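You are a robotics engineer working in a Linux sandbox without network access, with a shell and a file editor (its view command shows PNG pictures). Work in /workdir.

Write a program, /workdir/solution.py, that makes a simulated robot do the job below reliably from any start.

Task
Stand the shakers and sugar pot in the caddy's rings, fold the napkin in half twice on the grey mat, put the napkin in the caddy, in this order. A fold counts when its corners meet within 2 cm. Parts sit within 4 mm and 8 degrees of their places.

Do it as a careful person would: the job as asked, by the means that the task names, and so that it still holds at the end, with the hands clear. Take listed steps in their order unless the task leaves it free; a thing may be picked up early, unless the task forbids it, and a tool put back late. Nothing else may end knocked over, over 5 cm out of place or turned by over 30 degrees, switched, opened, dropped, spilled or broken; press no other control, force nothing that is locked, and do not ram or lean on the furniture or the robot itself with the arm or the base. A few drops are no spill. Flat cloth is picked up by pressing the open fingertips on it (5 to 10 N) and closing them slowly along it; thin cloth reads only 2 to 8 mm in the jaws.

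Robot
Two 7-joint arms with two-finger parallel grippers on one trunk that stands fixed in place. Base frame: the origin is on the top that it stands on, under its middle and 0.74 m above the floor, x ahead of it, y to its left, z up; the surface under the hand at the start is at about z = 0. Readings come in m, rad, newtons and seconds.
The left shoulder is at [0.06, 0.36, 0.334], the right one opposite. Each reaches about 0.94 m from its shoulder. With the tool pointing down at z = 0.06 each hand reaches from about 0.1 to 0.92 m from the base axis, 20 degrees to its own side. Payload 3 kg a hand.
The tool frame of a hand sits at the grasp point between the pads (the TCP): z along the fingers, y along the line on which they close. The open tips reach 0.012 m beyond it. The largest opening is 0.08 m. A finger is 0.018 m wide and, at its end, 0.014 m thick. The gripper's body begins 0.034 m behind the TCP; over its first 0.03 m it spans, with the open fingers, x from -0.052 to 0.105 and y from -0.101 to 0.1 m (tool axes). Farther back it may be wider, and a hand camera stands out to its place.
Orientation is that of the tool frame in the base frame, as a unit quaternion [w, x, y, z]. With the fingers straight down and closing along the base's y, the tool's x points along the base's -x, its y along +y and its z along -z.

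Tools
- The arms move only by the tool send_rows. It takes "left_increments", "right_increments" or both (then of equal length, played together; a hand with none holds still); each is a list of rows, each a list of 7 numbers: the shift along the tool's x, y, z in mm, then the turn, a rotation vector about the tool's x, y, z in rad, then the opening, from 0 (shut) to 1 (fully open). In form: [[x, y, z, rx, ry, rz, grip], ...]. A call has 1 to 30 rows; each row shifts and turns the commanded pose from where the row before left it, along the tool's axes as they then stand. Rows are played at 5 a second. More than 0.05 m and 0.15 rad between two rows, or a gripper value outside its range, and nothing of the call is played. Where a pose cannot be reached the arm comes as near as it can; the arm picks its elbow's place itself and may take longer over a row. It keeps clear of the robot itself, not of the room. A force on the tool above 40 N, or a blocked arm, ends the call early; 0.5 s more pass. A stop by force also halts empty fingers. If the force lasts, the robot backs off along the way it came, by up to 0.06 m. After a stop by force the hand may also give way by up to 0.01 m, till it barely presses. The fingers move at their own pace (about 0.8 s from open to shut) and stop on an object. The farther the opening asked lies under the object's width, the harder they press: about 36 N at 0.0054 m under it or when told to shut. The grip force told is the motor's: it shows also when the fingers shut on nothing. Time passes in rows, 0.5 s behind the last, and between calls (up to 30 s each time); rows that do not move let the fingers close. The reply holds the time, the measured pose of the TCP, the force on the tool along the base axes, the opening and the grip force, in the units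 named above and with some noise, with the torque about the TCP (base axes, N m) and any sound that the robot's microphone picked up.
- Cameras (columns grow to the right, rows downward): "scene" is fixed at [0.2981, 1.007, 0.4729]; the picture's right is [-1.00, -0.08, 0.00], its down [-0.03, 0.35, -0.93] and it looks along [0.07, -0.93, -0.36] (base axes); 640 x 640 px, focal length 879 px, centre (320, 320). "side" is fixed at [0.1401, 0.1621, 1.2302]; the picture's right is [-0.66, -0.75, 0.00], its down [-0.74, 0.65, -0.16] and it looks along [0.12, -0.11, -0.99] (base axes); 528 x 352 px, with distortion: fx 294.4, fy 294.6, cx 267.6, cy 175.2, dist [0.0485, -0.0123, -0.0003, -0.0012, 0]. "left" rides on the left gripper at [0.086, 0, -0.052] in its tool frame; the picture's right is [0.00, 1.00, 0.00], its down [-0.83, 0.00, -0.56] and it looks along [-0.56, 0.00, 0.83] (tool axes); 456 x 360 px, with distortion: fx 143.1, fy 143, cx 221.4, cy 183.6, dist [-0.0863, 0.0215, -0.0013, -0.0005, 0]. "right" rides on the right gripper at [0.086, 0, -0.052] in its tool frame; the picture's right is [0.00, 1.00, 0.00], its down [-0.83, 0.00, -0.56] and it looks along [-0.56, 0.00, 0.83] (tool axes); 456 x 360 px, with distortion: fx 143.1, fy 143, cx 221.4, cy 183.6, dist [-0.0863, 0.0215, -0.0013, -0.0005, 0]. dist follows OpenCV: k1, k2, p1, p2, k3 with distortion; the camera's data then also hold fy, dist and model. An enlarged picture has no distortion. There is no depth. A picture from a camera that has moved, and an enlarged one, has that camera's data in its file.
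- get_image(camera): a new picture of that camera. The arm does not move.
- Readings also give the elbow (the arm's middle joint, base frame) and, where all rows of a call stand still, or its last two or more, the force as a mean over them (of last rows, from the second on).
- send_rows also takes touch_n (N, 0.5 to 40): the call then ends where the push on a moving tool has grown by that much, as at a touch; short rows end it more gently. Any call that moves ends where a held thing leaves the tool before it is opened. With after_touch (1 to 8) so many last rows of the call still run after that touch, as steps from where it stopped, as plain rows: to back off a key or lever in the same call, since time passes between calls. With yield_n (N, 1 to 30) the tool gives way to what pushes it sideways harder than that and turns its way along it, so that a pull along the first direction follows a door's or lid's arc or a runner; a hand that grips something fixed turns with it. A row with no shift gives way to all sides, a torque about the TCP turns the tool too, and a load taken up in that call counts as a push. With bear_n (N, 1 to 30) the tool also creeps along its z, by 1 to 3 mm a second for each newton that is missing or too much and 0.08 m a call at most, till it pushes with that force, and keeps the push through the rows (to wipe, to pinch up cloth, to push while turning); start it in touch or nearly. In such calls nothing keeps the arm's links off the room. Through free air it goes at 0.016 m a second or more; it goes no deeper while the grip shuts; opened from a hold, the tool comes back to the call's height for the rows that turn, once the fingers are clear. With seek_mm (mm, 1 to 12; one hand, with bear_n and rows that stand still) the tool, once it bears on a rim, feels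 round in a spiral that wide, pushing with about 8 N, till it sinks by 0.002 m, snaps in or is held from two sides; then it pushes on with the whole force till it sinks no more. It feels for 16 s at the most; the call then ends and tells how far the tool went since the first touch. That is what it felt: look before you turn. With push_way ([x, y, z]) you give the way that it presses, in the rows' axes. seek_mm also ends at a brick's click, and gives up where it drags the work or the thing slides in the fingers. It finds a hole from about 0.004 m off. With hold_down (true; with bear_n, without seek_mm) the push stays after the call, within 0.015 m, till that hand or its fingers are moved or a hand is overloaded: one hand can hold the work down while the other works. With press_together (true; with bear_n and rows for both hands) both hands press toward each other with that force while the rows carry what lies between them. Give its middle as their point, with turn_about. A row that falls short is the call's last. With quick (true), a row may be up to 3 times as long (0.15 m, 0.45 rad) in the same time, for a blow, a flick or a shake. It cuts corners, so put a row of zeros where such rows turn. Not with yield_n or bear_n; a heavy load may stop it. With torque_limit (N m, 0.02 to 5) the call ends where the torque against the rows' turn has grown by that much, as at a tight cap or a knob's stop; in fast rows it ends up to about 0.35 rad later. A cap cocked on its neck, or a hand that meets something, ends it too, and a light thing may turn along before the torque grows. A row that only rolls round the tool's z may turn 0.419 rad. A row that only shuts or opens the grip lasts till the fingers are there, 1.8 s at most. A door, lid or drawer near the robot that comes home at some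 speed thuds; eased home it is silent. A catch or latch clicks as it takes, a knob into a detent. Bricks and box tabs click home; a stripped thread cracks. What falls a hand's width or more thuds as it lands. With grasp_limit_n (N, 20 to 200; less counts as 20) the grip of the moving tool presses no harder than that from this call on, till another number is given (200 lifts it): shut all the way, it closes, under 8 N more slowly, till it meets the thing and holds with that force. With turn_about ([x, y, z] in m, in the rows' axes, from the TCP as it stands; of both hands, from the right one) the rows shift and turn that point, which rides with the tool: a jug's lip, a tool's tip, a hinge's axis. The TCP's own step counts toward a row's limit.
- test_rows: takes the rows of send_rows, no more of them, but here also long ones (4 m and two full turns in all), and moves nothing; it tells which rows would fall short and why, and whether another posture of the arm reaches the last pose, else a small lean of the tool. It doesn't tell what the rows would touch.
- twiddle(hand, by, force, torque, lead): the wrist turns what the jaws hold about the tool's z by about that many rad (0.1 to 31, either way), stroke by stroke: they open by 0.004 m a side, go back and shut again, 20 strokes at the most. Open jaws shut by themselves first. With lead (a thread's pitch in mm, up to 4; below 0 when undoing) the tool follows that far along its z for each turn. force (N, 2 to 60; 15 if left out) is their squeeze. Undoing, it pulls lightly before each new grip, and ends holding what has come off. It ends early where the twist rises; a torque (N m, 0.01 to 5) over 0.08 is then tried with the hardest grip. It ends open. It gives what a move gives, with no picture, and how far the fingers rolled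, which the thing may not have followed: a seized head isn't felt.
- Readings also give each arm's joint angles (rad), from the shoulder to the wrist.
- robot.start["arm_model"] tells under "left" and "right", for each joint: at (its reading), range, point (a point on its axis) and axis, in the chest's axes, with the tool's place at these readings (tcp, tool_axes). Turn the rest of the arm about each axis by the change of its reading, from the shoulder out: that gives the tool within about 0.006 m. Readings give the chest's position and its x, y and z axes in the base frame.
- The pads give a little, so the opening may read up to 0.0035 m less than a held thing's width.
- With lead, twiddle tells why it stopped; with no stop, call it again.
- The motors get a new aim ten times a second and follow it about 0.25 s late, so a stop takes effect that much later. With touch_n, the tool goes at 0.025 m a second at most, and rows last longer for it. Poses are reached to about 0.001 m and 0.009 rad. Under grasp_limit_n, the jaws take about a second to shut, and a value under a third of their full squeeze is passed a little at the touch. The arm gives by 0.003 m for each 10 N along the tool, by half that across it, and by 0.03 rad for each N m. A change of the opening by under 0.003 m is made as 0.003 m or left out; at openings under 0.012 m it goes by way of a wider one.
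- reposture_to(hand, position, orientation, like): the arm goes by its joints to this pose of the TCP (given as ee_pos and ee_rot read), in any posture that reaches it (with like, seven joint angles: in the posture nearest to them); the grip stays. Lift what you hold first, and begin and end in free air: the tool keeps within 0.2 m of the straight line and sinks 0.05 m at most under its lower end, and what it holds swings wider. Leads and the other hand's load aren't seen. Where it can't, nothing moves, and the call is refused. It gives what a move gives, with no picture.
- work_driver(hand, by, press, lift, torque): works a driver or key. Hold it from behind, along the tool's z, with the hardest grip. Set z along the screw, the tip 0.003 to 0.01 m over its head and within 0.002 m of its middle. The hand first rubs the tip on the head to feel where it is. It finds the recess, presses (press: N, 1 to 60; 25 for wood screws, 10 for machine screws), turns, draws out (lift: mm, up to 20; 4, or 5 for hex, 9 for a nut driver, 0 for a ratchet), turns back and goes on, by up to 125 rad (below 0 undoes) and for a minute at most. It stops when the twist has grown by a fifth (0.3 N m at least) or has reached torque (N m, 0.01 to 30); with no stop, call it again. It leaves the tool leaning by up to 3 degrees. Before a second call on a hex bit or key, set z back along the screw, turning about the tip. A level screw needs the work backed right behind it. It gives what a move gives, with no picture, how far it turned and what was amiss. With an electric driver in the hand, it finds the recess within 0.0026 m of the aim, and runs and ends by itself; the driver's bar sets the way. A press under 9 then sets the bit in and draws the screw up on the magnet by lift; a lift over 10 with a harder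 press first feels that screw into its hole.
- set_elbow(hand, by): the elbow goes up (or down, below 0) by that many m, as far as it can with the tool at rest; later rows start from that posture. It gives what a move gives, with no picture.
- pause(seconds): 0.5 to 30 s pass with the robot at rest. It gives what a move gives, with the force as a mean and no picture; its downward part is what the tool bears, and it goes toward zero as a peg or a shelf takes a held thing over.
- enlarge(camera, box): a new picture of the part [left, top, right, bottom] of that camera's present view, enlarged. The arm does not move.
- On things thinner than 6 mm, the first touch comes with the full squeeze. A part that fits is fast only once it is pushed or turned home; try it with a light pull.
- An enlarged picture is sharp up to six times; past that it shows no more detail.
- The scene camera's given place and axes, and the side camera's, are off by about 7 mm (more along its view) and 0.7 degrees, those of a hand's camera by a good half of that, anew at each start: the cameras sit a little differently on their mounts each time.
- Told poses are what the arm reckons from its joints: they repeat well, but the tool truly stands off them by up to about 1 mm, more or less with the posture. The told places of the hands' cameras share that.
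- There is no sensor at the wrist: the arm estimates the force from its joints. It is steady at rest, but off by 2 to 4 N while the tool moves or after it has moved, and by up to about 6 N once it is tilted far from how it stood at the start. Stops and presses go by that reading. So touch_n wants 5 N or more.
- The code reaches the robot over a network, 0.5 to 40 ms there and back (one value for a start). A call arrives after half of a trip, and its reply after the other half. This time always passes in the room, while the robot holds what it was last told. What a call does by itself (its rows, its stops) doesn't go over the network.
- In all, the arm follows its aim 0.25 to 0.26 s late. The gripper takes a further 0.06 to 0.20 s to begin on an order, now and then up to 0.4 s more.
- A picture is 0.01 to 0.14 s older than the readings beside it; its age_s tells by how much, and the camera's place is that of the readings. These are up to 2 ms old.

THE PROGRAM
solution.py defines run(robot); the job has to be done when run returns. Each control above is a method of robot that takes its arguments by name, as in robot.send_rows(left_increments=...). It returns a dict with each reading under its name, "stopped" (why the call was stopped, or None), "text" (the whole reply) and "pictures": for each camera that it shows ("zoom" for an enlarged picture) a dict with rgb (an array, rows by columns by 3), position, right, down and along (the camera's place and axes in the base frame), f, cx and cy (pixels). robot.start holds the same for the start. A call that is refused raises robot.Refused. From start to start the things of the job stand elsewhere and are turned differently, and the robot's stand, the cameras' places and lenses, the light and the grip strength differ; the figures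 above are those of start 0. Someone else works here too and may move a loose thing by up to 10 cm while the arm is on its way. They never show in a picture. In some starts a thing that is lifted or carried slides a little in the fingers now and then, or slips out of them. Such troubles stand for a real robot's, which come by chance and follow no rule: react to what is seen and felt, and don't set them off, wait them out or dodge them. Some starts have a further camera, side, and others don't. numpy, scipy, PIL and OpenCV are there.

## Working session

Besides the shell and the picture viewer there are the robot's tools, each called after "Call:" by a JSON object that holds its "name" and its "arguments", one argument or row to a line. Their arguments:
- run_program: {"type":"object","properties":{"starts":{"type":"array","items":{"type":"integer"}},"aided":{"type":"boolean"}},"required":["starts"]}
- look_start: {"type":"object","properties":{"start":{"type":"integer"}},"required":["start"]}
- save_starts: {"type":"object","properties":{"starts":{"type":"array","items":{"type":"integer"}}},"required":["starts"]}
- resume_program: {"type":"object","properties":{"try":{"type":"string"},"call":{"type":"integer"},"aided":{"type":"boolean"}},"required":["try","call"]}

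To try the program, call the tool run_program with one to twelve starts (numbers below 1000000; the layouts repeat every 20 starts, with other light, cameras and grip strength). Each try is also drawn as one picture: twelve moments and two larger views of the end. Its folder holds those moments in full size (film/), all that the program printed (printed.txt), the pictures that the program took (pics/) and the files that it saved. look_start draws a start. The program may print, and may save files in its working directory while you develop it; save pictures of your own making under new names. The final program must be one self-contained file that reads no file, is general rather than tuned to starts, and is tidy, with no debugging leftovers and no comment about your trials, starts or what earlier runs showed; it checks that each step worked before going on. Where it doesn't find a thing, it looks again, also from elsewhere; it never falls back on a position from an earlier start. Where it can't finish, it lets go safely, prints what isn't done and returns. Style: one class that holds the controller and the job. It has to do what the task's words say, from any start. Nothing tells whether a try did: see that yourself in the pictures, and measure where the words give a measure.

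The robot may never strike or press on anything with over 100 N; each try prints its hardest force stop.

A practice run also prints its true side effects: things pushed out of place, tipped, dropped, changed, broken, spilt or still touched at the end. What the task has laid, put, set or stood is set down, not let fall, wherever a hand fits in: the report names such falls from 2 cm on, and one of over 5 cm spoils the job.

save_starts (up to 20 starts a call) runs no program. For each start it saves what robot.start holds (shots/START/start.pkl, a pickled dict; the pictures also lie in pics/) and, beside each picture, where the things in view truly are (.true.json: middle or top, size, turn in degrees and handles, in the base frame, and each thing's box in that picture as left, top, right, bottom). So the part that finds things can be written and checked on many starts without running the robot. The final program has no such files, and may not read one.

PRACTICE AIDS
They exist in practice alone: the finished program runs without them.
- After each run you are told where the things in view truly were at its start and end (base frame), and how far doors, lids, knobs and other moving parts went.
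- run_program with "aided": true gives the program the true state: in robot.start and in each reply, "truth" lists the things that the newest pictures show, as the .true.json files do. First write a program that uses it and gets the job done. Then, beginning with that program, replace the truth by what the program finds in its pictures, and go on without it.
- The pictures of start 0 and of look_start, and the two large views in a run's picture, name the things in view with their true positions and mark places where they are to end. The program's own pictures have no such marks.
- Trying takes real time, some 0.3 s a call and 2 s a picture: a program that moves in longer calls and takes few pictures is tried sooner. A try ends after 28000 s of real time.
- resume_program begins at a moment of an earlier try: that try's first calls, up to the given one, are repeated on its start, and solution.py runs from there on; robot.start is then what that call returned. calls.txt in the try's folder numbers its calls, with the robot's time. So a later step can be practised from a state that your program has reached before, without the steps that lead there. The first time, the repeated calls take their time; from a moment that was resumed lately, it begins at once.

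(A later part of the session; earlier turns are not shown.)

View /workdir/v/m.png

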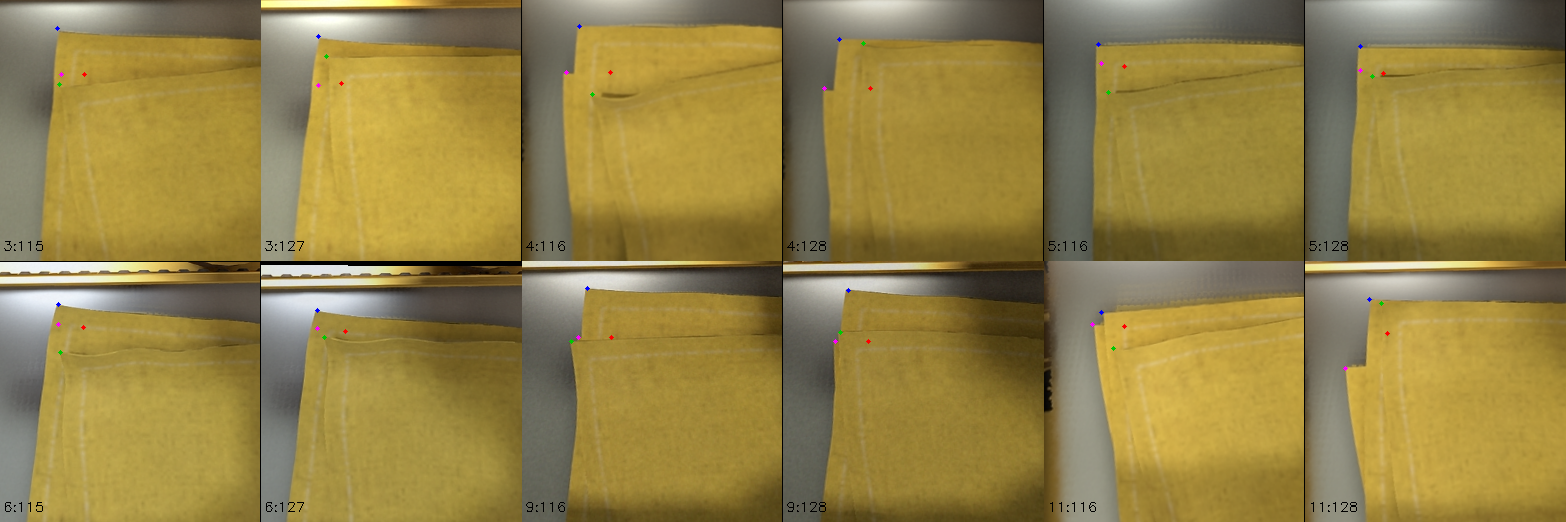

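```bash
cd /workdir; wc -l src/*.py; cat src/05_const.py; cat src/80_napkin.py
```

```text
   12 src/00_head.py
   51 src/05_const.py
   70 src/10_geom.py
  122 src/20_pics.py
  183 src/30_things.py
  167 src/40_napkin.py
   43 src/45_hand.py
  186 src/60_ctrl.py
  253 src/70_stand.py
  466 src/80_napkin.py
    4 src/90_run.py
 1557 total
OTHER = {"left": "right", "right": "left"}
FULL_OPENING, CLEAR_HEIGHT, STEEP = 0.08, 0.15, 0.9
WRIST_MIDDLE, WRIST_RANGE = {"left": -0.785, "right": 0.785}, 2.7
SURVEY_POSES = (("right", (0.27, 0.24), (0.09, -0.28)), ("right", (0.27, 0.24), (0.05, -0.08)),
                ("left", (0.27, 0.24), (0.15, 0.23)), ("right", (0.3, -0.15), (0.12, -0.15)),
                ("left", (0.45, 0.2), (0.0, 0.12)), ("right", (0.4, -0.15), (0.03, 0.15)))

# The caddy's shape in its own frame: origin in the tray's middle, rings toward -x.
TRAY_HALF, TRAY_WALL, CADDY_FLOOR, CADDY_TOP = 0.1155, 0.004, 0.005, 0.026
RING_WALL = 0.0027
RINGS = (("shaker", (-0.147, -0.0777), 0.019), ("sugar pot", (-0.147, 0.0), 0.026),
         ("shaker", (-0.147, 0.0777), 0.019))

# Outline and rims (radius, height) of each thing, and where its colour speaks for or against it (the same, weight).
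THINGS = {
    "shaker": {"radius": 0.017, "hold": 0.049, "rims": ((0.0158, 0.0555),),
               "outline": ((0.0165, 0.0), (0.017, 0.05), (0.0158, 0.0655), (0.012, 0.07), (0.007, 0.073)),
               "bands": ((0.017, 0.036, 0.33), (0.017, 0.041, 0.33), (0.017, 0.046, 0.33), (0.047, 0.036, -1.0),
                         (0.008, 0.065, -1.0))},
    "sugar pot": {"radius": 0.024, "hold": 0.046, "rims": ((0.022, 0.049), (0.022, 0.053)),
                  "outline": ((0.0235, 0.0), (0.024, 0.045), (0.022, 0.053)),
                  "bands": ((0.024, 0.012, 0.3), (0.024, 0.03, 0.4), (0.024, 0.039, -0.5), (0.024, 0.046, 0.7),
                            (0.054, 0.016, -1.0), (0.008, 0.065, -1.0))},
}
THING_TOP = 0.073
# Where, from a ring's middle, a thing is lowered until it goes in.
FEELING_ROUND = [radius * np.array([np.cos(angle), np.sin(angle)]) for radius, count in ((0, 1), (0.003, 6), (0.0057, 10))
                 for angle in np.arange(count) * 2 * np.pi / count]
ANY_YAW = (None, *np.arange(24) * np.pi / 12)
Thing = namedtuple("Thing", "kind place yaw floor")
Corner = namedtuple("Corner", "point inward merit index")
NAPKIN = 0.335
# A grip: where the inner fingertip stands, the level direction from the outer tip to it, the direction along the edge
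# away from the corner, how far that place is from the edge (flap) and from the corner (margin), and the tips' gap.
Grip = namedtuple("Grip", "place inward along rotation flap margin gap")
MARGIN, FLAP, RUN_UP, STROKE = 0.02, 0.035, 0.021, 0.074
SLIDE_MARGIN, FOLD_MARGIN, DOUBLE_MARGINS, DOUBLE_FLAP, SPINE_FLAP = 0.025, 0.04, (0.022, 0.031), 0.036, 0.047
# The tool's height with its fingertips on the bare mat.
TIP_HEIGHT, TIP_THICKNESS = 0.012, 0.014
# To pinch so many layers: how much lower the tool aims, and how much higher the inner fingertip is than the outer.
PINCHES = {1: (0.0015, 0.0008), 2: (0.001, 0.0016), 4: (0.0025, 0.0005)}
# A layer of the cloth, lying loose and under a fingertip.
LAYER, SQUASHED = 0.002, 0.0008
# For each fold, the arc on which the held edge comes down: how far short of its place, and how high.
LANDINGS = (((0.115, 0.1), (0.085, 0.07), (0.058, 0.043), (0.036, 0.026), (0.026, 0.022), (0.016, 0.019),
             (0.007, 0.015), (0.001, 0.01)),
            ((0.07, 0.112), (0.046, 0.082), (0.028, 0.047), (0.019, 0.026), (0.016, 0.022), (0.008, 0.019),
             (0.004, 0.015), (0.001, 0.01)))
# For each fold, how much farther and inward the hands go, for the cloth that the pinch and the fold take up.
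ALLOWANCES = ({"left": (0.023, -0.007), "right": (0.012, 0.003)}, {"left": (0.011, 0.002), "right": (0.008, -0.002)})
TRAIL, ROUNDS = 0.045, 12

    # ------------------------------------------------------------ handling cloth

    def on_mat(self, ahead, from_left):
        """The place on the mat that lies so far ahead of its middle and so far in from its left edge."""
        return in_frame(self.mat, (ahead, self.mat[4] / 2 - from_left))

    def lane(self, far, ahead):
        """A place for the napkin's middle line, far in from the mat's left edge and at least so far from the trunk."""
        return self.on_mat(max(0.02, ahead - self.mat[0]), far)

    def lane_end(self):
        """How far in from the mat's left edge both hands can go together."""
        return min(0.315, self.on_mat(0.0, 0.0)[1] - self.shoulder["right"][1] - 0.03)

    def cloth_in(self, view, z):
        return outline_of(view, hide_caddy(view, cloth_mask(view), self.caddy), z)

    def see_napkin(self):
        """The outline of the whole napkin, from above."""
        self.park("left")
        centres = [self.on_mat(-0.1, -0.1), self.on_mat(0.02, 0.2), self.caddy[:2], self.on_mat(-0.05, -0.25),
                   self.on_mat(0.02, 0.38)]
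        for centre in centres if self.napkin is None else [self.napkin] + centres:
            for half in (0.27, 0.33):
                stand = np.clip(centre, self.on_mat(-0.03, 0.33), [self.on_mat(0.1, 0.0)[0], self.caddy[1]])
                view = self.look_from_above("right", centre, half, stand - centre + [0.05, 0.0], top=0.02)
                z = LAYER * 2 ** self.folds
                outline = self.cloth_in(view, z)
                if outline is None or area_of(outline) < 0.08 * NAPKIN ** 2:
                    break
                pixels, centre = project(view, at(outline, z)), outline.mean(0)
                if pixels.min() > 3 and np.all(pixels.max(0) < np.array(view["rgb"].shape[1::-1]) - 4):
                    self.napkin = centre
                    trueK(self, "seen%d" % self.folds, False)  #D
                    return outline
        raise RuntimeError("the napkin wasn't found")

    def edge_grip(self, hand, corner, way, backs, pitches=(0.0, 0.25, -0.2), margin=MARGIN):
        """A grip beside a corner, on the edge that leaves it anticlockwise (way 1) or clockwise (-1); None if none.

        The back of the hand faces along that edge (back 1) or the other way (-1).
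        """
        along, inward = turned(corner.inward, -way * np.pi / 4), turned(corner.inward, way * np.pi / 4)
        if corner.point[1] < self.on_mat(0.0, self.mat[4] - 0.04)[1]:
            return None
        for pitch, run_up, back in product(pitches, (RUN_UP, 0.014, 0.008), backs):
            grip = Grip(corner.point + margin * along + FLAP * inward, inward, along,
                        pointing_down(heading(back * along), pitch), FLAP, margin, FLAP + run_up)
            position, rotation, opening = astride(grip, z=0.004)
            points = position + rotation.apply(hand_points(opening))
            own, other = (length(position[:2] - self.shoulder[side][:2]) for side in (hand, OTHER[hand]))
            if (own > 0.37 and other > 0.26 and self.reaches(hand, position, rotation)
                    and clearance(points, self.posts(None), self.fence()) > 0.003):
                return grip
        return None

    def way_to(self, hand, grip):
        """Poses from where the hand is to above a grip; the turning is done a little short of it."""
        position, rotation, opening = astride(grip, z=0.07)
        return [(*pose, opening) for pose in self.route(hand, self.pose(hand), (position - [0.015, 0.0, 0.0], rotation),
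                                                        CLEAR_HEIGHT)]

    def approach(self, grips):
        """Ways to above some grips, taken together or one hand first, after which the arms can pinch; None if none."""
        for waiting in (None, *grips) if len(grips) > 1 else (None,):
            wait = [(None,)] * (3 if waiting else 0)
            ways = {hand: wait + self.way_to(hand, grip) if hand == waiting else self.way_to(hand, grip) + wait
                    for hand, grip in grips.items()}
            if self.feasible({hand: ways[hand] + [astride(grip), (at(grip.place, 0.12),)]
                              for hand, grip in grips.items()}):
                return ways
        return None

    def hover(self, grips):
        self.move(self.approach(grips) or {hand: self.way_to(hand, grip) for hand, grip in grips.items()})

    def aim(self, grips, layers):
        """Hover over grips and fit them to the napkin's edges as the hands see them from there."""
        self.hover(grips)
        aimed = {}
        for hand, grip in grips.items():
            view = self.look(hand, shifted(grip, -grip.flap / 2).place, 0.03 + max(grip.flap, grip.margin))
            z = LAYER * (1 + layers) / 2
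            side = edge_offset(view, shifted(grip, -0.008, -grip.margin).place, -grip.along, z)
            inside = max(0.0, 0.012 - grip.margin - (side or 0.0))
            front = edge_offset(view, shifted(grip, -grip.flap, inside).place, -grip.inward, z)
            print("aim", hand, front, side)  #D
            if front is None or (side is None and grip.margin < FOLD_MARGIN):
                raise RuntimeError("the napkin isn't where it was")
            outside = (view["eye"][:2] - grip.place) @ grip.along < 0
            aimed[hand] = shifted(grip, -front, -(side or 0.0) * outside)
        trueK(self, "aimed", False); print("w aim", *[(shifted(g, -g.flap, -g.margin).place * 1000).round() for g in aimed.values()])  #D
        return aimed

    def pinch(self, grips, layers=1):
        """Pick up the cloth from above some grips; a hand that misses it tries again farther in."""
        for hand in grips:
            self.bend_wrist(hand)
        for deeper in (0.0, 0.012):
            missing = {hand: shifted(grip, deeper)._replace(flap=grip.flap + deeper, gap=grip.gap + deeper)
                       for hand, grip in grips.items() if not self.holds_cloth(hand)}
            if missing:
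                self.close_on(missing, layers)
                grips = {**grips, **missing}
        self.held = list(grips)
        self.check_hold()
        return grips

    def bend_wrist(self, hand):
        """Swing the elbow out if the wrist is nearly straight: like that the arm can't tell how hard it presses."""
        if abs(self.reading[hand + "_joint angles"][5]) < 0.3:
            self.reading = self.robot.set_elbow(hand=hand, by=-0.05)

    def close_on(self, grips, layers):
        """Press the open fingertips down and bring the outer one slowly to the inner one."""
        down, left = [(1.0, z) for z in (0.04, 0.03, 0.02, 0.008, 0.003, 0.0, 0.0, 0.0)], 1.0
        rows = round(max(grip.gap for grip in grips.values()) / 0.0045)
        for _ in range(3):
            closing = [(part, 0.0) for part in np.linspace(left, 0, 2 + int(rows * left))[1:]]
            if self.attempt(self.move, {hand: [astride(grip, layers, *station) for station in down + closing]
                                        for hand, grip in grips.items()}, grasp_limit_n=200):
                break
            down, left = [], min(1.0, max(self.width(hand) / grip.gap for hand, grip in grips.items()))
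        print("press", [(self.position(hand)[2], self.reading[hand + "_ft_force"][2], self.reading[hand + "_joint angles"][5]) for hand in grips])  #D
        self.opening.update(dict.fromkeys(grips, 0.0))
        self.attempt(self.move, {hand: [(self.position(hand) + z * UP,) for z in (0.006, 0.014)] for hand in grips})
        print("w pinch", [self.width(hand) for hand in grips]); print("tcp", [self.position(h).tolist() for h in HANDS])  #D

    def holds_cloth(self, hand):
        return self.opening[hand] == 0 and self.width(hand) > 0.0006

    def check_hold(self):
        if not all(self.holds_cloth(hand) for hand in self.held):
            raise RuntimeError("the napkin isn't in the fingers")

    def carry(self, grips, stations, step=0.015):
        """Take the hands through stations, each the arguments of a waypoint relative to their grips."""
        self.move({hand: [waypoint(grip, *station) for station in stations] for hand, grip in grips.items()}, step)
        self.check_hold()

    def drop_edge(self, grips, layers):
        """Set the held edge down at the grips, on top of some layers, let it go, smooth it and lift the hands."""
        floor = LAYER * layers
        self.carry(grips, ((0.0, floor + 0.007), (0.0, floor + 0.002)))
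        trueK(self, "laid")  #D
        self.held = []
        self.carry(grips, [(0.005, floor + 0.002, 0.01), *[(0.011, floor + 0.003, 0.026)] * 2,
                           (0.011, floor + 0.035, 0.026)], 0.02)
        self.smooth({hand: shifted(grip, grip.flap) for hand, grip in grips.items()}, layers)
        self.lift_hands(grips)
        for hand, grip in sorted(grips.items(), reverse=True):
            if grip.margin > 0.03:
                self.smooth_corner(hand, grip, layers)

    def smooth_corner(self, hand, grip, layers):
        """Stroke out the corner beside the place of a grip."""
        outward = unit(grip.inward - grip.along)
        yaw = yaw_of(grip.rotation) + wrap(heading(outward) - heading(grip.inward))
        corner = grip._replace(place=shifted(grip, grip.flap, -grip.margin).place, inward=outward,
                               rotation=pointing_down(yaw))
        if hand == "left":
            self.park("right")
        above = waypoint(corner, -STROKE, 0.08)
        self.move({hand: [(at(above[0], 0.14), corner.rotation), above]})
        self.bend_wrist(hand)
        self.smooth({hand: corner}, layers)
        self.lift_hands([hand])

    def smooth(self, grips, layers):
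        """Pin the cloth with one fingertip, a stroke short of the grips, and stroke it out to them with the other."""
        down = [(-STROKE, LAYER * layers + z, 0.0) for z in (0.035, 0.035, 0.02, 0.008, 0.003)]
        stroke = [(opening / 2 - STROKE, SQUASHED * layers + 0.00025, opening, 0.0055)
                  for opening in (0.0, *np.linspace(0.0, FULL_OPENING, 12), FULL_OPENING)]
        self.attempt(self.carry, grips, down + stroke, 0.02)

    def lay_edge(self, grips):
        """Make the next fold: bring the held edge down on the free one in an arc, and leave it there."""
        print("w at", *[(shifted(g, g.flap, -g.margin).place * 1000).round() for g in grips.values()])  #D
        layers = 2 * 2 ** self.folds
        grips = {hand: shifted(grip, *ALLOWANCES[self.folds][hand]) for hand, grip in grips.items()}
        self.carry(grips, [(-short, LAYER * layers + z) for short, z in LANDINGS[self.folds]])
        self.folds += 1
        self.drop_edge(grips, layers)

    def lift_hands(self, hands):
        """Lift hands from the cloth; the left one backs out from under the right arm as it rises."""
        ways = {"left": ((0.0, 0.0, 0.035), (0.0, 0.02, 0.06), (0.0, 0.13, 0.17)),
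                "right": ((0.0, 0.0, 0.035), (0.0, 0.0, 0.08), (-0.02, 0.0, 0.2))}
        self.move({hand: [(at(self.position(hand)[:2] + (x, y), max(z, self.position(hand)[2])),)
                          for x, y, z in ways[hand]] for hand in hands})

    # ------------------------------------------------------------ spreading the napkin
< truncated lines 258-278 >
...int(grip._replace(place=place), 0.0, 0.0005) for place in way]}, 0.02)
                    self.napkin, self.tried = goal - 0.2 * unit(goal - grip.place), []
                    self.lift_hands([hand])
                    return
        raise RuntimeError("no corner of the napkin can be reached")

    def corner_pair(self, corners, rim, flat):
        """The two corners likeliest to be neighbours, and grips for both hands at them; None if there are none."""
        pairs = []
        for first in corners:
            for second in corners:
                span = length(second.point - first.point)
                way = 1 if (second.index - first.index) % rim < rim / 2 else -1
                if 0.21 < span < NAPKIN + 0.035 and unit(second.point - first.point) @ unit([1.0, -1.0]) > -0.35:
                    margin = FOLD_MARGIN if flat else MARGIN
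                    apart = np.interp(span - 2 * margin, (0.194, 0.254), (0.2, 0.0))
                    grips = {"left": self.edge_grip("left", first, way, (1,), (-apart, 0.0, 0.25), margin),
                             "right": self.edge_grip("right", second, -way, (-1,), (apart, 0.25, -0.2), margin)}
                    merit = sum(corner.merit + self.novelty(corner.point) * (not flat) for corner in (first, second))
                    if all(grips.values()):
                        pairs.append((merit + 3 * min(span, NAPKIN) + (second.point - first.point)[0] / span,
                                      [first.point, second.point], grips))
        pairs.sort(key=lambda pair: -pair[0])
        return next((pair[1:] for pair in pairs if self.approach(pair[-1])), None)

    def stretch(self, grips):
        """Press the shut fingertips on two corners and draw them apart, which opens pleats between them."""
        grips = {hand: shifted(grip, 0.012 - grip.flap, 0.008 - grip.margin) for hand, grip in grips.items()}
        slack = NAPKIN - 0.01 - length(grips["right"].place - grips["left"].place)
        pressed = SQUASHED - 0.001
        self.hover(grips)
        self.move({hand: [waypoint(grip, 0.0, z) for z in (0.05, 0.05, 0.04, 0.02, 0.008, 0.003, pressed, pressed)]
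                   + [waypoint(shifted(grip, -0.4 * part * slack, -part * share * slack), 0.0, pressed)
                      for part in np.linspace(0, 1, 9)]
                   for (hand, grip), share in zip(grips.items(), (0.3, 0.7))})
        self.lift_hands(grips)

    def swing(self, stations, *arguments, **options):
        """Take both hands through stations: their middle, height, span from left to right hand, and lean apart."""
        def pose(side, middle, z, span, lean):
            if lean is None:
                return at(middle + side * span / 2, z), None
            pitch = lean * (side < 0) * np.interp(middle[1] - self.shoulder["right"][1], (0.07, 0.22), (0.8, 0.0))
            pitch += side * np.interp(length(span), (0.21, 0.29), (0.22, 0.0))
            return (at(middle + side * span / 2, z),
                    leaning(pointing_down(heading(span), pitch), lean * (0.85 - 0.15 * side), -side * left_of(span)))

        self.move({hand: [pose(side, *station) for station in stations] for hand, side in zip(HANDS, (-1, 1))},
                  *arguments, **options)
        self.check_hold()

    def span(self):
        return (self.position("right") - self.position("left"))[:2]

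    def as_held(self, grips):
        """Grips of a long edge, moved to where the upright hands now hold it."""
        along = unit(self.span())
        return {hand: grip._replace(place=self.position(hand)[:2], inward=-left_of(along), along=way * along,
                                    rotation=self.rotation(hand)) for (hand, grip), way in zip(grips.items(), (1, -1))}

    def hang(self, grips):
        """Lift the napkin by two pinched corners and pull it taut over the mat's left edge. Returns the hands' span."""
        across, start = direction(self.mat[2]), self.lane(0.02, 0.412)
        span, full = grips["right"].place - grips["left"].place, NAPKIN - sum(grip.margin for grip in grips.values())
        middle, width = grips["left"].place + span / 2, min(length(span), full - 0.009) - 0.003
        aside = middle + [0.0, max(0.0, start[1] - 0.07 - grips["left"].place[1])]
        self.swing([(middle, 0.05, span, None), (aside, 0.17, span, 0.15),
                    ((aside + start) / 2, 0.28, width * unit(unit(span) + across), 0.4),
                    (start, 0.37, width * across, 0.4)], 0.035)
        for _ in range(2):
            if length(self.span()) < full - 0.008:
                self.swing([(start, 0.37, (full + 0.016) * across, None)], touch_n=5)
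        print("w span", self.span(), [self.reading[hand + "_ft_force"] for hand in HANDS])  #D
        return (length(self.span()) - 0.004) * across

    def lay_out(self, grips, span):
        """Lay the hanging napkin out over the mat from left to right, and let go."""
        end = self.lane_end() + 0.02
        self.swing([(self.lane(far, 0.44), z, span, lean) for far, z, lean in
                    ((0.0, 0.35, 0.35), (0.03, 0.315, 0.35), (0.11, 0.27, 0.35), (0.24, 0.12, 0.15),
                     (end - 0.025, 0.05, 0.0))], 0.03)
        self.napkin = self.lane(0.2, 0.44)
        grips = {hand: shifted(grip, 0.025) for hand, grip in self.as_held(grips).items()}
        self.tried = [shifted(grip, grip.flap, -grip.margin).place for grip in grips.values()]
        self.drop_edge(grips, 1)

    # ------------------------------------------------------------ folding

    def corners_near(self, expected, reach, half):
        """The ends of the napkin's free edge, each as the hand on its side sees it; None for one that doesn't lie well."""
        along, found = unit(expected[1] - expected[0]), []
        for hand, place, side in zip(HANDS, expected, (-1, 1)):
            outline = self.cloth_in(self.look(hand, place, half), 0.007)
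            corners = [corner for corner in ([] if outline is None else corners_of(outline))
                       if length(corner.point - place) < reach and corner.inward @ (left_of(along) - side * along) > 1.0]
            print("w free", hand, (place * 1000).round(), [((c.point * 1000).round(), round(c.merit, 2)) for c in corners])  #D
            best = max(corners, key=lambda corner: corner.merit, default=None)
            found.append(best.point if best and best.merit > 0.2 else None)
        trueK(self, "mid", False)  #D
        return found

    def fold_flat(self, grips):
        """Draw the flat napkin toward the mat's left edge by the held edge and lay that on the free one.

        Returns False, with the edge still held, if the free corners don't lie well.
        """
        far, span = self.lane_end(), length(self.span()) * direction(self.mat[2])
        self.swing([((self.position("left") + self.position("right"))[:2] / 2, 0.06, self.span(), None)]
                   + [(self.lane(far - back, 0.39), z, span, 0.0)
                      for back, z in ((0.27, 0.125), (0.305, 0.125), (0.26, 0.125), (0.235, 0.12))], 0.02)
        middle = self.lane(far - 0.075, 0.39)
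        target = self.corners_near([middle + side * unit(span) * NAPKIN / 2 for side in (-1, 1)], 0.06, 0.11)
        if any(corner is None for corner in target) or length(target[1] - target[0]) < 0.92 * NAPKIN:
            return False
        self.napkin = np.mean(target, 0) + NAPKIN / 4 * left_of(unit(span))
        self.lay_edge(over_edge(self.as_held(grips), target))
        return True

    def fold_once(self, outline):
        """Bring the napkin a stage nearer to its first fold: onto the mat, spread out, or folded."""
        corners = corners_of(outline)
        share = area_of(outline) / NAPKIN ** 2
        flat = is_flat(corners, share)
        print("open", round(share, 2), flat, [((c.point * 1000).round().astype(int).tolist(), round(c.merit, 2)) for c in corners])  #D
        pair = self.corner_pair(corners, len(outline), flat) if share > 0.33 else None
        if pair is None:
            return self.slide_across(corners)
        points, grips = pair
        self.stretched = not self.stretched and share > 0.6 and length(points[1] - points[0]) < NAPKIN - 0.025
        if self.stretched:
            return self.stretch(grips)
        self.tried += points
        if flat and grips["left"].inward[1] < -0.8:
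            keep(self)  #D
            grips = self.pinch(self.aim(grips, 1))
            trueK(self, "held")  #D
            if self.fold_flat(grips):
                return
        else:
            self.hover(grips)
            grips = self.pinch(grips)
        self.lay_out(grips, self.hang(grips))

    def fold_again(self, corners):
        """Fold the far end of the halved napkin onto its near end, after drawing that away from the trunk."""
        grips = self.pinch(back_to_back(self.aim(far_edge_grips(corners), 2)), 2)
        trueK(self, "held")  #D
        right = grips["right"]
        top = right.place[0] - min(self.fence() - 0.11, 0.6)
        self.carry(grips, ((0.0, 0.02), (top, 0.19), (top + 0.02, 0.125), (top + 0.04, 0.115)))
        expected = corners[0] - ((corners[0] - right.place) @ right.inward - top - 0.2) * right.inward
        outline = self.cloth_in(self.look("right", expected, 0.11), 0.005)
        corner = None if outline is None else corner_toward(outline, right.inward - right.along)
        trueK(self, "mid", False)  #D
        if corner is None or length(corner - expected) > 0.07:
            raise RuntimeError("the near end of the napkin doesn't lie well")
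        shift = corner - shifted(right, right.flap, -right.margin).place
        self.napkin = corner + NAPKIN / 4 * (right.along - right.inward)
        self.lay_edge({hand: grip._replace(place=grip.place + shift) for hand, grip in grips.items()})

    def put_in_caddy(self, corners):
        """Pinch all layers at the napkin's closed edge and trail it low over the tray's wall."""
        self.park("right")
        self.hover({"left": spine_grip(corners)})
        view = self.look("left", corners.mean(0), 0.13)
        outline = self.cloth_in(view, 4 * LAYER)
        print("aim4", None if outline is None else ((quadrangle(outline) - corners) * 1000).round().tolist())  #D
        if outline is None or length(quadrangle(outline)[2:].mean(0) - corners[2:].mean(0)) > 0.02:
            raise RuntimeError("the napkin isn't where it was")
        grip = self.pinch({"left": spine_grip(corners)}, 4)["left"]
        trueK(self, "held")  #D
        end = grip._replace(place=in_frame(self.caddy, (0.002, 0.095 - grip.flap)),
                            inward=-left_of(direction(self.caddy[2])), rotation=pointing_down(self.caddy[2]))
        before = waypoint(end, 0.238, TRAIL)
        self.move({"left": [waypoint(grip, -0.01, 0.025), (at((grip.place + before[0][:2]) / 2, TRAIL),), before]}, 0.012)
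        self.check_hold()
        self.napkin = self.caddy[:2]
        self.carry({"left": end}, ((0.128, TRAIL), (0.068, 0.04), (0.003, 0.025), (0.0, 0.012),
                                   (0.0, CADDY_FLOOR + 0.004)), 0.012)
        trueK(self, "laid")  #D
        self.held, wide = [], grip.flap + 0.005
        self.attempt(self.carry, {"left": end}, [(-part * wide / 2, CADDY_FLOOR + 4 * SQUASHED - 0.002, part * wide)
                                                 for part in (0.0, *np.linspace(0, 1, 12), 1.0)])
        self.move({"left": [(self.position("left") + z * UP,) for z in (0.01, 0.03, 0.1)]}, 0.02)

    def smooth_in_caddy(self, corners):
        """Stroke the napkin's top layer out from its far edge, where the pinch has gathered it."""
        near, left = unit(corners[0] - corners[1]), unit(corners[2] - corners[1])
        self.park("right")
        for from_far, from_right, slant in ((0.016, 0.07, 0.25), (0.016, 0.035, 0.0)):
            outward = unit(near - slant * left)
            pin = Grip(corners[1] + from_far * near + from_right * left, outward, None,
                       pointing_down(heading(outward) + np.pi / 2), 0.0, 0.0, 0.0)
            self.travel("left", *waypoint(pin, 0.0, 0.08), height=0.1)
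            down = [(0.0, CADDY_FLOOR + z) for z in (0.04, 0.04, 0.02, 0.008, 0.003)]
            stroke = [(opening / 2, CADDY_FLOOR + 0.0002, opening, 0.001)
                      for opening in (0.0, *np.linspace(0.0, FULL_OPENING, 14), FULL_OPENING)]
            self.attempt(self.carry, {"left": pin}, down + stroke, 0.02)
            self.move({"left": [(self.position("left") + z * UP,) for z in (0.01, 0.03, 0.1)]}, 0.02)

    def in_caddy(self, outline):
        """Whether an outline is that of the folded napkin, lying within the tray's walls."""
        box = bounding_box(outline)
        reach = np.abs(turned(outline - self.caddy[:2], -self.caddy[2])).max()
        print("tray", box, reach, area_of(outline) / NAPKIN ** 2)  #D
        return reach < TRAY_HALF + 0.003 and area_of(outline) > max(0.14 * NAPKIN ** 2, 0.75 * box[3] * box[4])

    def release_cloth(self):
        """After a trouble: bring down what is still held of the napkin, let it go and take the hands away."""
        holding, self.held = [hand for hand in HANDS if self.holds_cloth(hand) and hand in self.held], []
        if holding:
            self.attempt(self.move, {hand: [(at(self.position(hand), 0.04),)] for hand in holding}, touch_n=12)
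            self.attempt(self.set_opening, dict.fromkeys(holding, 0.03))
        low = [hand for hand in HANDS if self.position(hand)[2] < CLEAR_HEIGHT - 0.01]
        if low:
            self.attempt(self.lift_hands, low)
        self.park_both()

    def serve_napkin(self):
        smoothed = False
        for _ in range(ROUNDS):
            try:
                outline = self.see_napkin()
                if self.folds == 2 and self.in_caddy(outline):
                    if smoothed:
                        return
                    self.smooth_in_caddy(quadrangle(outline))
                    smoothed = True
                    continue
                if self.folds and not is_folded(outline, self.folds):
                    print("bad fold")  #D
                keep(self)  #D
                if self.folds == 0:
                    self.fold_once(outline)
                elif self.folds == 1:
                    self.fold_again(quadrangle(outline))
                else:
                    self.put_in_caddy(quadrangle(outline))
            except (RuntimeError, self.robot.Refused) as trouble:
                print(f"Trouble: {trouble}")
                self.release_cloth()
        raise RuntimeError("the napkin isn't folded and in the caddy")

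    # ------------------------------------------------------------ the job

    def do(self):
        try:
            self.find_workplace()
            self.stand_things()
            self.serve_napkin()
        except (RuntimeError, self.robot.Refused) as trouble:
            print(f"Not done: {trouble}")
        self.park_both()
```

```bash
cd /workdir; cat src/40_napkin.py; cat src/90_run.py
```

```text
# ---------------------------------------------------------------- the napkin

def cloth_mask(view):
    """The pixels that have the napkin's yellow."""
    tint = tints(view, 0.7)
    return (tint[..., 1] > 0.42) & (tint[..., 0] < 0.1 + 0.2 * tint[..., 1])


def hide_caddy(view, mask, caddy):
    """A mask without the pixels that the caddy's rings and walls cover, or their mirror image in its floor."""
    mask, side = np.uint8(mask), 2 * TRAY_HALF + 0.006
    boxes = [(*in_frame(caddy, (-0.145, 0.0)), caddy[2], 0.072, 0.212)]
    boxes += [(*caddy[:2] + (TRAY_HALF - TRAY_WALL / 2) * direction(angle), angle, TRAY_WALL + 0.006, side)
              for angle in caddy[2] + np.arange(4) * np.pi / 2]
    for box in boxes:
        corners = np.concatenate([at(rectangle(box), z) for z in (2 * CADDY_FLOOR - CADDY_TOP, CADDY_TOP)])
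        cv2.fillConvexPoly(mask, cv2.convexHull(np.int32(project(view, corners).round().clip(-5000, 5000))), 0)
    return mask > 0


def outline_of(view, mask, z):
    """The rim of the largest patch of a mask, laid on a level plane: anticlockwise, a point to the millimetre."""
    patch = largest_blob(opened(closed(mask, 1), 1))
    if patch.sum() < 300:
        return None
    fine = cv2.resize(cv2.GaussianBlur(np.float32(patch), (0, 0), 0.7), None, fx=2, fy=2) > 0.5
    rim = max(cv2.findContours(np.uint8(fine), cv2.RETR_EXTERNAL, cv2.CHAIN_APPROX_NONE)[0], key=len)[:, 0]
    rim = on_plane(view, ndimage.gaussian_filter1d(rim / 2 - 0.25, 1.5, axis=0, mode="wrap"), z)
    rim = rim if cv2.contourArea(np.float32(rim), True) > 0 else rim[::-1]
    along = np.r_[0.0, np.cumsum(np.linalg.norm(np.diff(rim, axis=0), axis=1))]
    return np.stack([np.interp(np.arange(0, along[-1], 0.001), along, axis) for axis in rim.T], 1)


def area_of(outline):
    return cv2.contourArea(np.float32(outline))


def corners_of(outline):
    """The outline's sharp points and blunt extremes, each with its inward direction and how like a corner it is."""
    def bend(span):
        ahead, behind = np.roll(outline, -span, 0) - outline, outline - np.roll(outline, span, 0)
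        return wrap(np.arctan2(*ahead.T[::-1]) - np.arctan2(*behind.T[::-1]))

    def leg(index, way):
        points = outline[(index + way * np.arange(4, 26)) % len(outline)]
        return points.mean(0), unit(points[-6:].mean(0) - points[:6].mean(0))

    sharpness = bend(10) + bend(24)
    hull = cv2.convexHull(np.float32(outline))
    corners = []
    for index in np.flatnonzero((sharpness == ndimage.maximum_filter1d(sharpness, 50, mode="wrap")) & (sharpness > 1.3)):
        (a, ahead), (b, behind) = leg(index, 1), leg(index, -1)
        angle = np.arccos(np.clip(ahead @ behind, -1, 1))
        inward, point = unit(ahead + behind), outline[index]
        blunt = 0.01
        if 0.6 < angle < 2.4:
            meet = a + np.linalg.solve(np.array([ahead, -behind]).T, b - a)[0] * ahead
            blunt = length(meet - point)
            point = meet if blunt < 0.004 else point
        sunk = max(0.0, cv2.pointPolygonTest(hull, tuple(point), True))
        flaws = np.array([(angle - np.pi / 2) / 0.6, (bend(45)[index] - np.pi / 2) / 0.9, blunt / 0.006, sunk / 0.02])
        if flaws @ flaws < 2.0:
            corners.append(Corner(point, inward, np.exp(-flaws @ flaws), index))
    for outward in direction(bounding_box(outline)[2] + np.array([1, 3, 5, 7]) * np.pi / 4):
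        index = np.argmax(outline @ outward)
        if all(length(corner.point - outline[index]) > 0.035 for corner in corners):
            corners.append(Corner(outline[index], -outward, 0.0, index))
    return corners


def corner_toward(outline, outward):
    """Where the edges meet at the corner that lies farthest in a direction, whatever the tip itself does."""
    tip = np.argmax(outline @ outward)
    legs = [outline[(tip + way * np.arange(14, 60)) % len(outline)] for way in (1, -1)]
    ways = [unit(leg[-15:].mean(0) - leg[:15].mean(0)) for leg in legs]
    if abs(ways[0] @ ways[1]) > 0.6:
        return outline[tip]
    reach = np.linalg.solve(np.array([ways[0], -ways[1]]).T, legs[1].mean(0) - legs[0].mean(0))[0]
    return legs[0].mean(0) + reach * ways[0]


def quadrangle(outline):
    """The corners of a folded napkin: near right, far right, far left, near left."""
    angle = bounding_box(outline)[2]
    return np.array([corner_toward(outline, direction(angle + k * np.pi / 4)) for k in (-3, -1, 1, 3)])


def sides_of(points):
    return np.linalg.norm(np.roll(points, -1, 0) - points, axis=1)


def is_flat(corners, share):
    """Whether the napkin lies open, with four good corners as far apart as they can be."""
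    points = np.array([corner.point for corner in sorted(corners, key=lambda c: c.index) if corner.merit > 0.4])
    return share > 0.92 and len(points) == 4 and sides_of(points).min() > NAPKIN - 0.02


def is_folded(outline, folds):
    """Whether an outline is that of the napkin folded in half once or twice, with its corners together."""
    corners = quadrangle(outline)
    excess = sides_of(corners) - NAPKIN * np.array([1 / folds, 0.5] * 2)
    print("shape", folds, (corners * 1000).round().astype(int).tolist(), (excess * 1000).round(), round(area_of(outline) / area_of(corners), 3))  #D
    return -0.03 < excess.min() and excess.max() < 0.025 and abs(area_of(outline) / area_of(corners) - 1) < 0.1


def edge_offset(view, point, outward, z, reach=0.025):
    """How far beyond a point the cloth ends, over a finger's width; None if it doesn't end within reach."""
    out = np.arange(-reach, reach, 0.0005)
    band = point + out[:, None] * outward + np.linspace(-0.008, 0.008, 9)[:, None, None] * left_of(outward)
    cloth = sample(np.float32(cloth_mask(view)), project(view, at(band, z))) > 0.5
    ends = [out[np.flatnonzero(row)[-1]] for row in cloth if row.any() and not row[-1]]
    return float(np.median(ends)) if len(ends) > 4 else None


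def shifted(grip, inward=0.0, along=0.0):
    return grip._replace(place=grip.place + inward * grip.inward + along * grip.along)


def back_to_back(grips):
    """Grips close together, with the hands' backs facing and their wrists leant apart as far as they need."""
    pitch = np.interp(length(grips["right"].place - grips["left"].place), (0.1, 0.16), (0.36, 0.2))
    return {hand: grip._replace(rotation=pointing_down(heading(grip.along), -pitch - more))
            for (hand, grip), more in zip(grips.items(), (0.02, -0.02))}


def far_edge_grips(corners):
    """Grips at the far edge of the halved napkin. Its left end, a loop that stands high, is told from the other corners."""
    left = corners[1] + corners[3] - corners[0]
    ends = (left + (corners[2] - left) * [0.4, 1.0], corners[1])
    along = unit(ends[1] - ends[0])
    inward = -left_of(along)
    return back_to_back({hand: Grip(end + way * margin * along + DOUBLE_FLAP * inward, inward, way * along, None,
                                    DOUBLE_FLAP, margin, DOUBLE_FLAP + RUN_UP)
                         for hand, end, way, margin in zip(HANDS, ends, (1, -1), DOUBLE_MARGINS)})


def spine_grip(corners):
    """A grip on all layers of the twice folded napkin, at the middle of its left edge."""
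    along = unit(corners[2] - corners[3])
    return Grip(corners[2:].mean(0) - SPINE_FLAP * left_of(along), -left_of(along), along,
                pointing_down(heading(along)), SPINE_FLAP, NAPKIN / 4, SPINE_FLAP + RUN_UP)


def over_edge(grips, ends):
    """The same grips, moved so that the edge which they hold will end on a line between two points."""
    along, (left, right) = unit(ends[1] - ends[0]), grips.values()
    span = min(length(right.place - left.place), length(ends[1] - ends[0]) - left.margin - right.margin)
    middle = np.mean(ends, 0) + (left.margin - right.margin) / 2 * along
    return {hand: grip._replace(place=middle + way * span / 2 * along + grip.flap * left_of(along),
                                inward=-left_of(along), along=-way * along,
                                rotation=Rotation.from_euler("z", heading(-way * along) - heading(grip.along)) * grip.rotation)
            for (hand, grip), way in zip(grips.items(), (-1, 1))}


def waypoint(grip, ahead, z, opening=0.0, tilt=0.0):
    """The hand some way inward of a grip, with its tips at a height and the inner one higher than the other by tilt."""
    height = TIP_HEIGHT + abs(grip.rotation.apply([0.008, 0.0, 0.0])[2]) + z
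    lean = tilt / (max(opening, 0.02) + TIP_THICKNESS)
    return at(grip.place + ahead * grip.inward, height), leaning(grip.rotation, lean, -grip.inward), opening


def astride(grip, layers=1, part=1.0, z=0.0):
    """The waypoint with the inner fingertip pressed on the cloth, and the outer one a part of its gap away."""
    press, tilt = PINCHES[layers]
    return waypoint(grip, -part * grip.gap / 2, z - press, part * grip.gap, tilt)


def run(robot):
    CaddyJob(robot).do()
```

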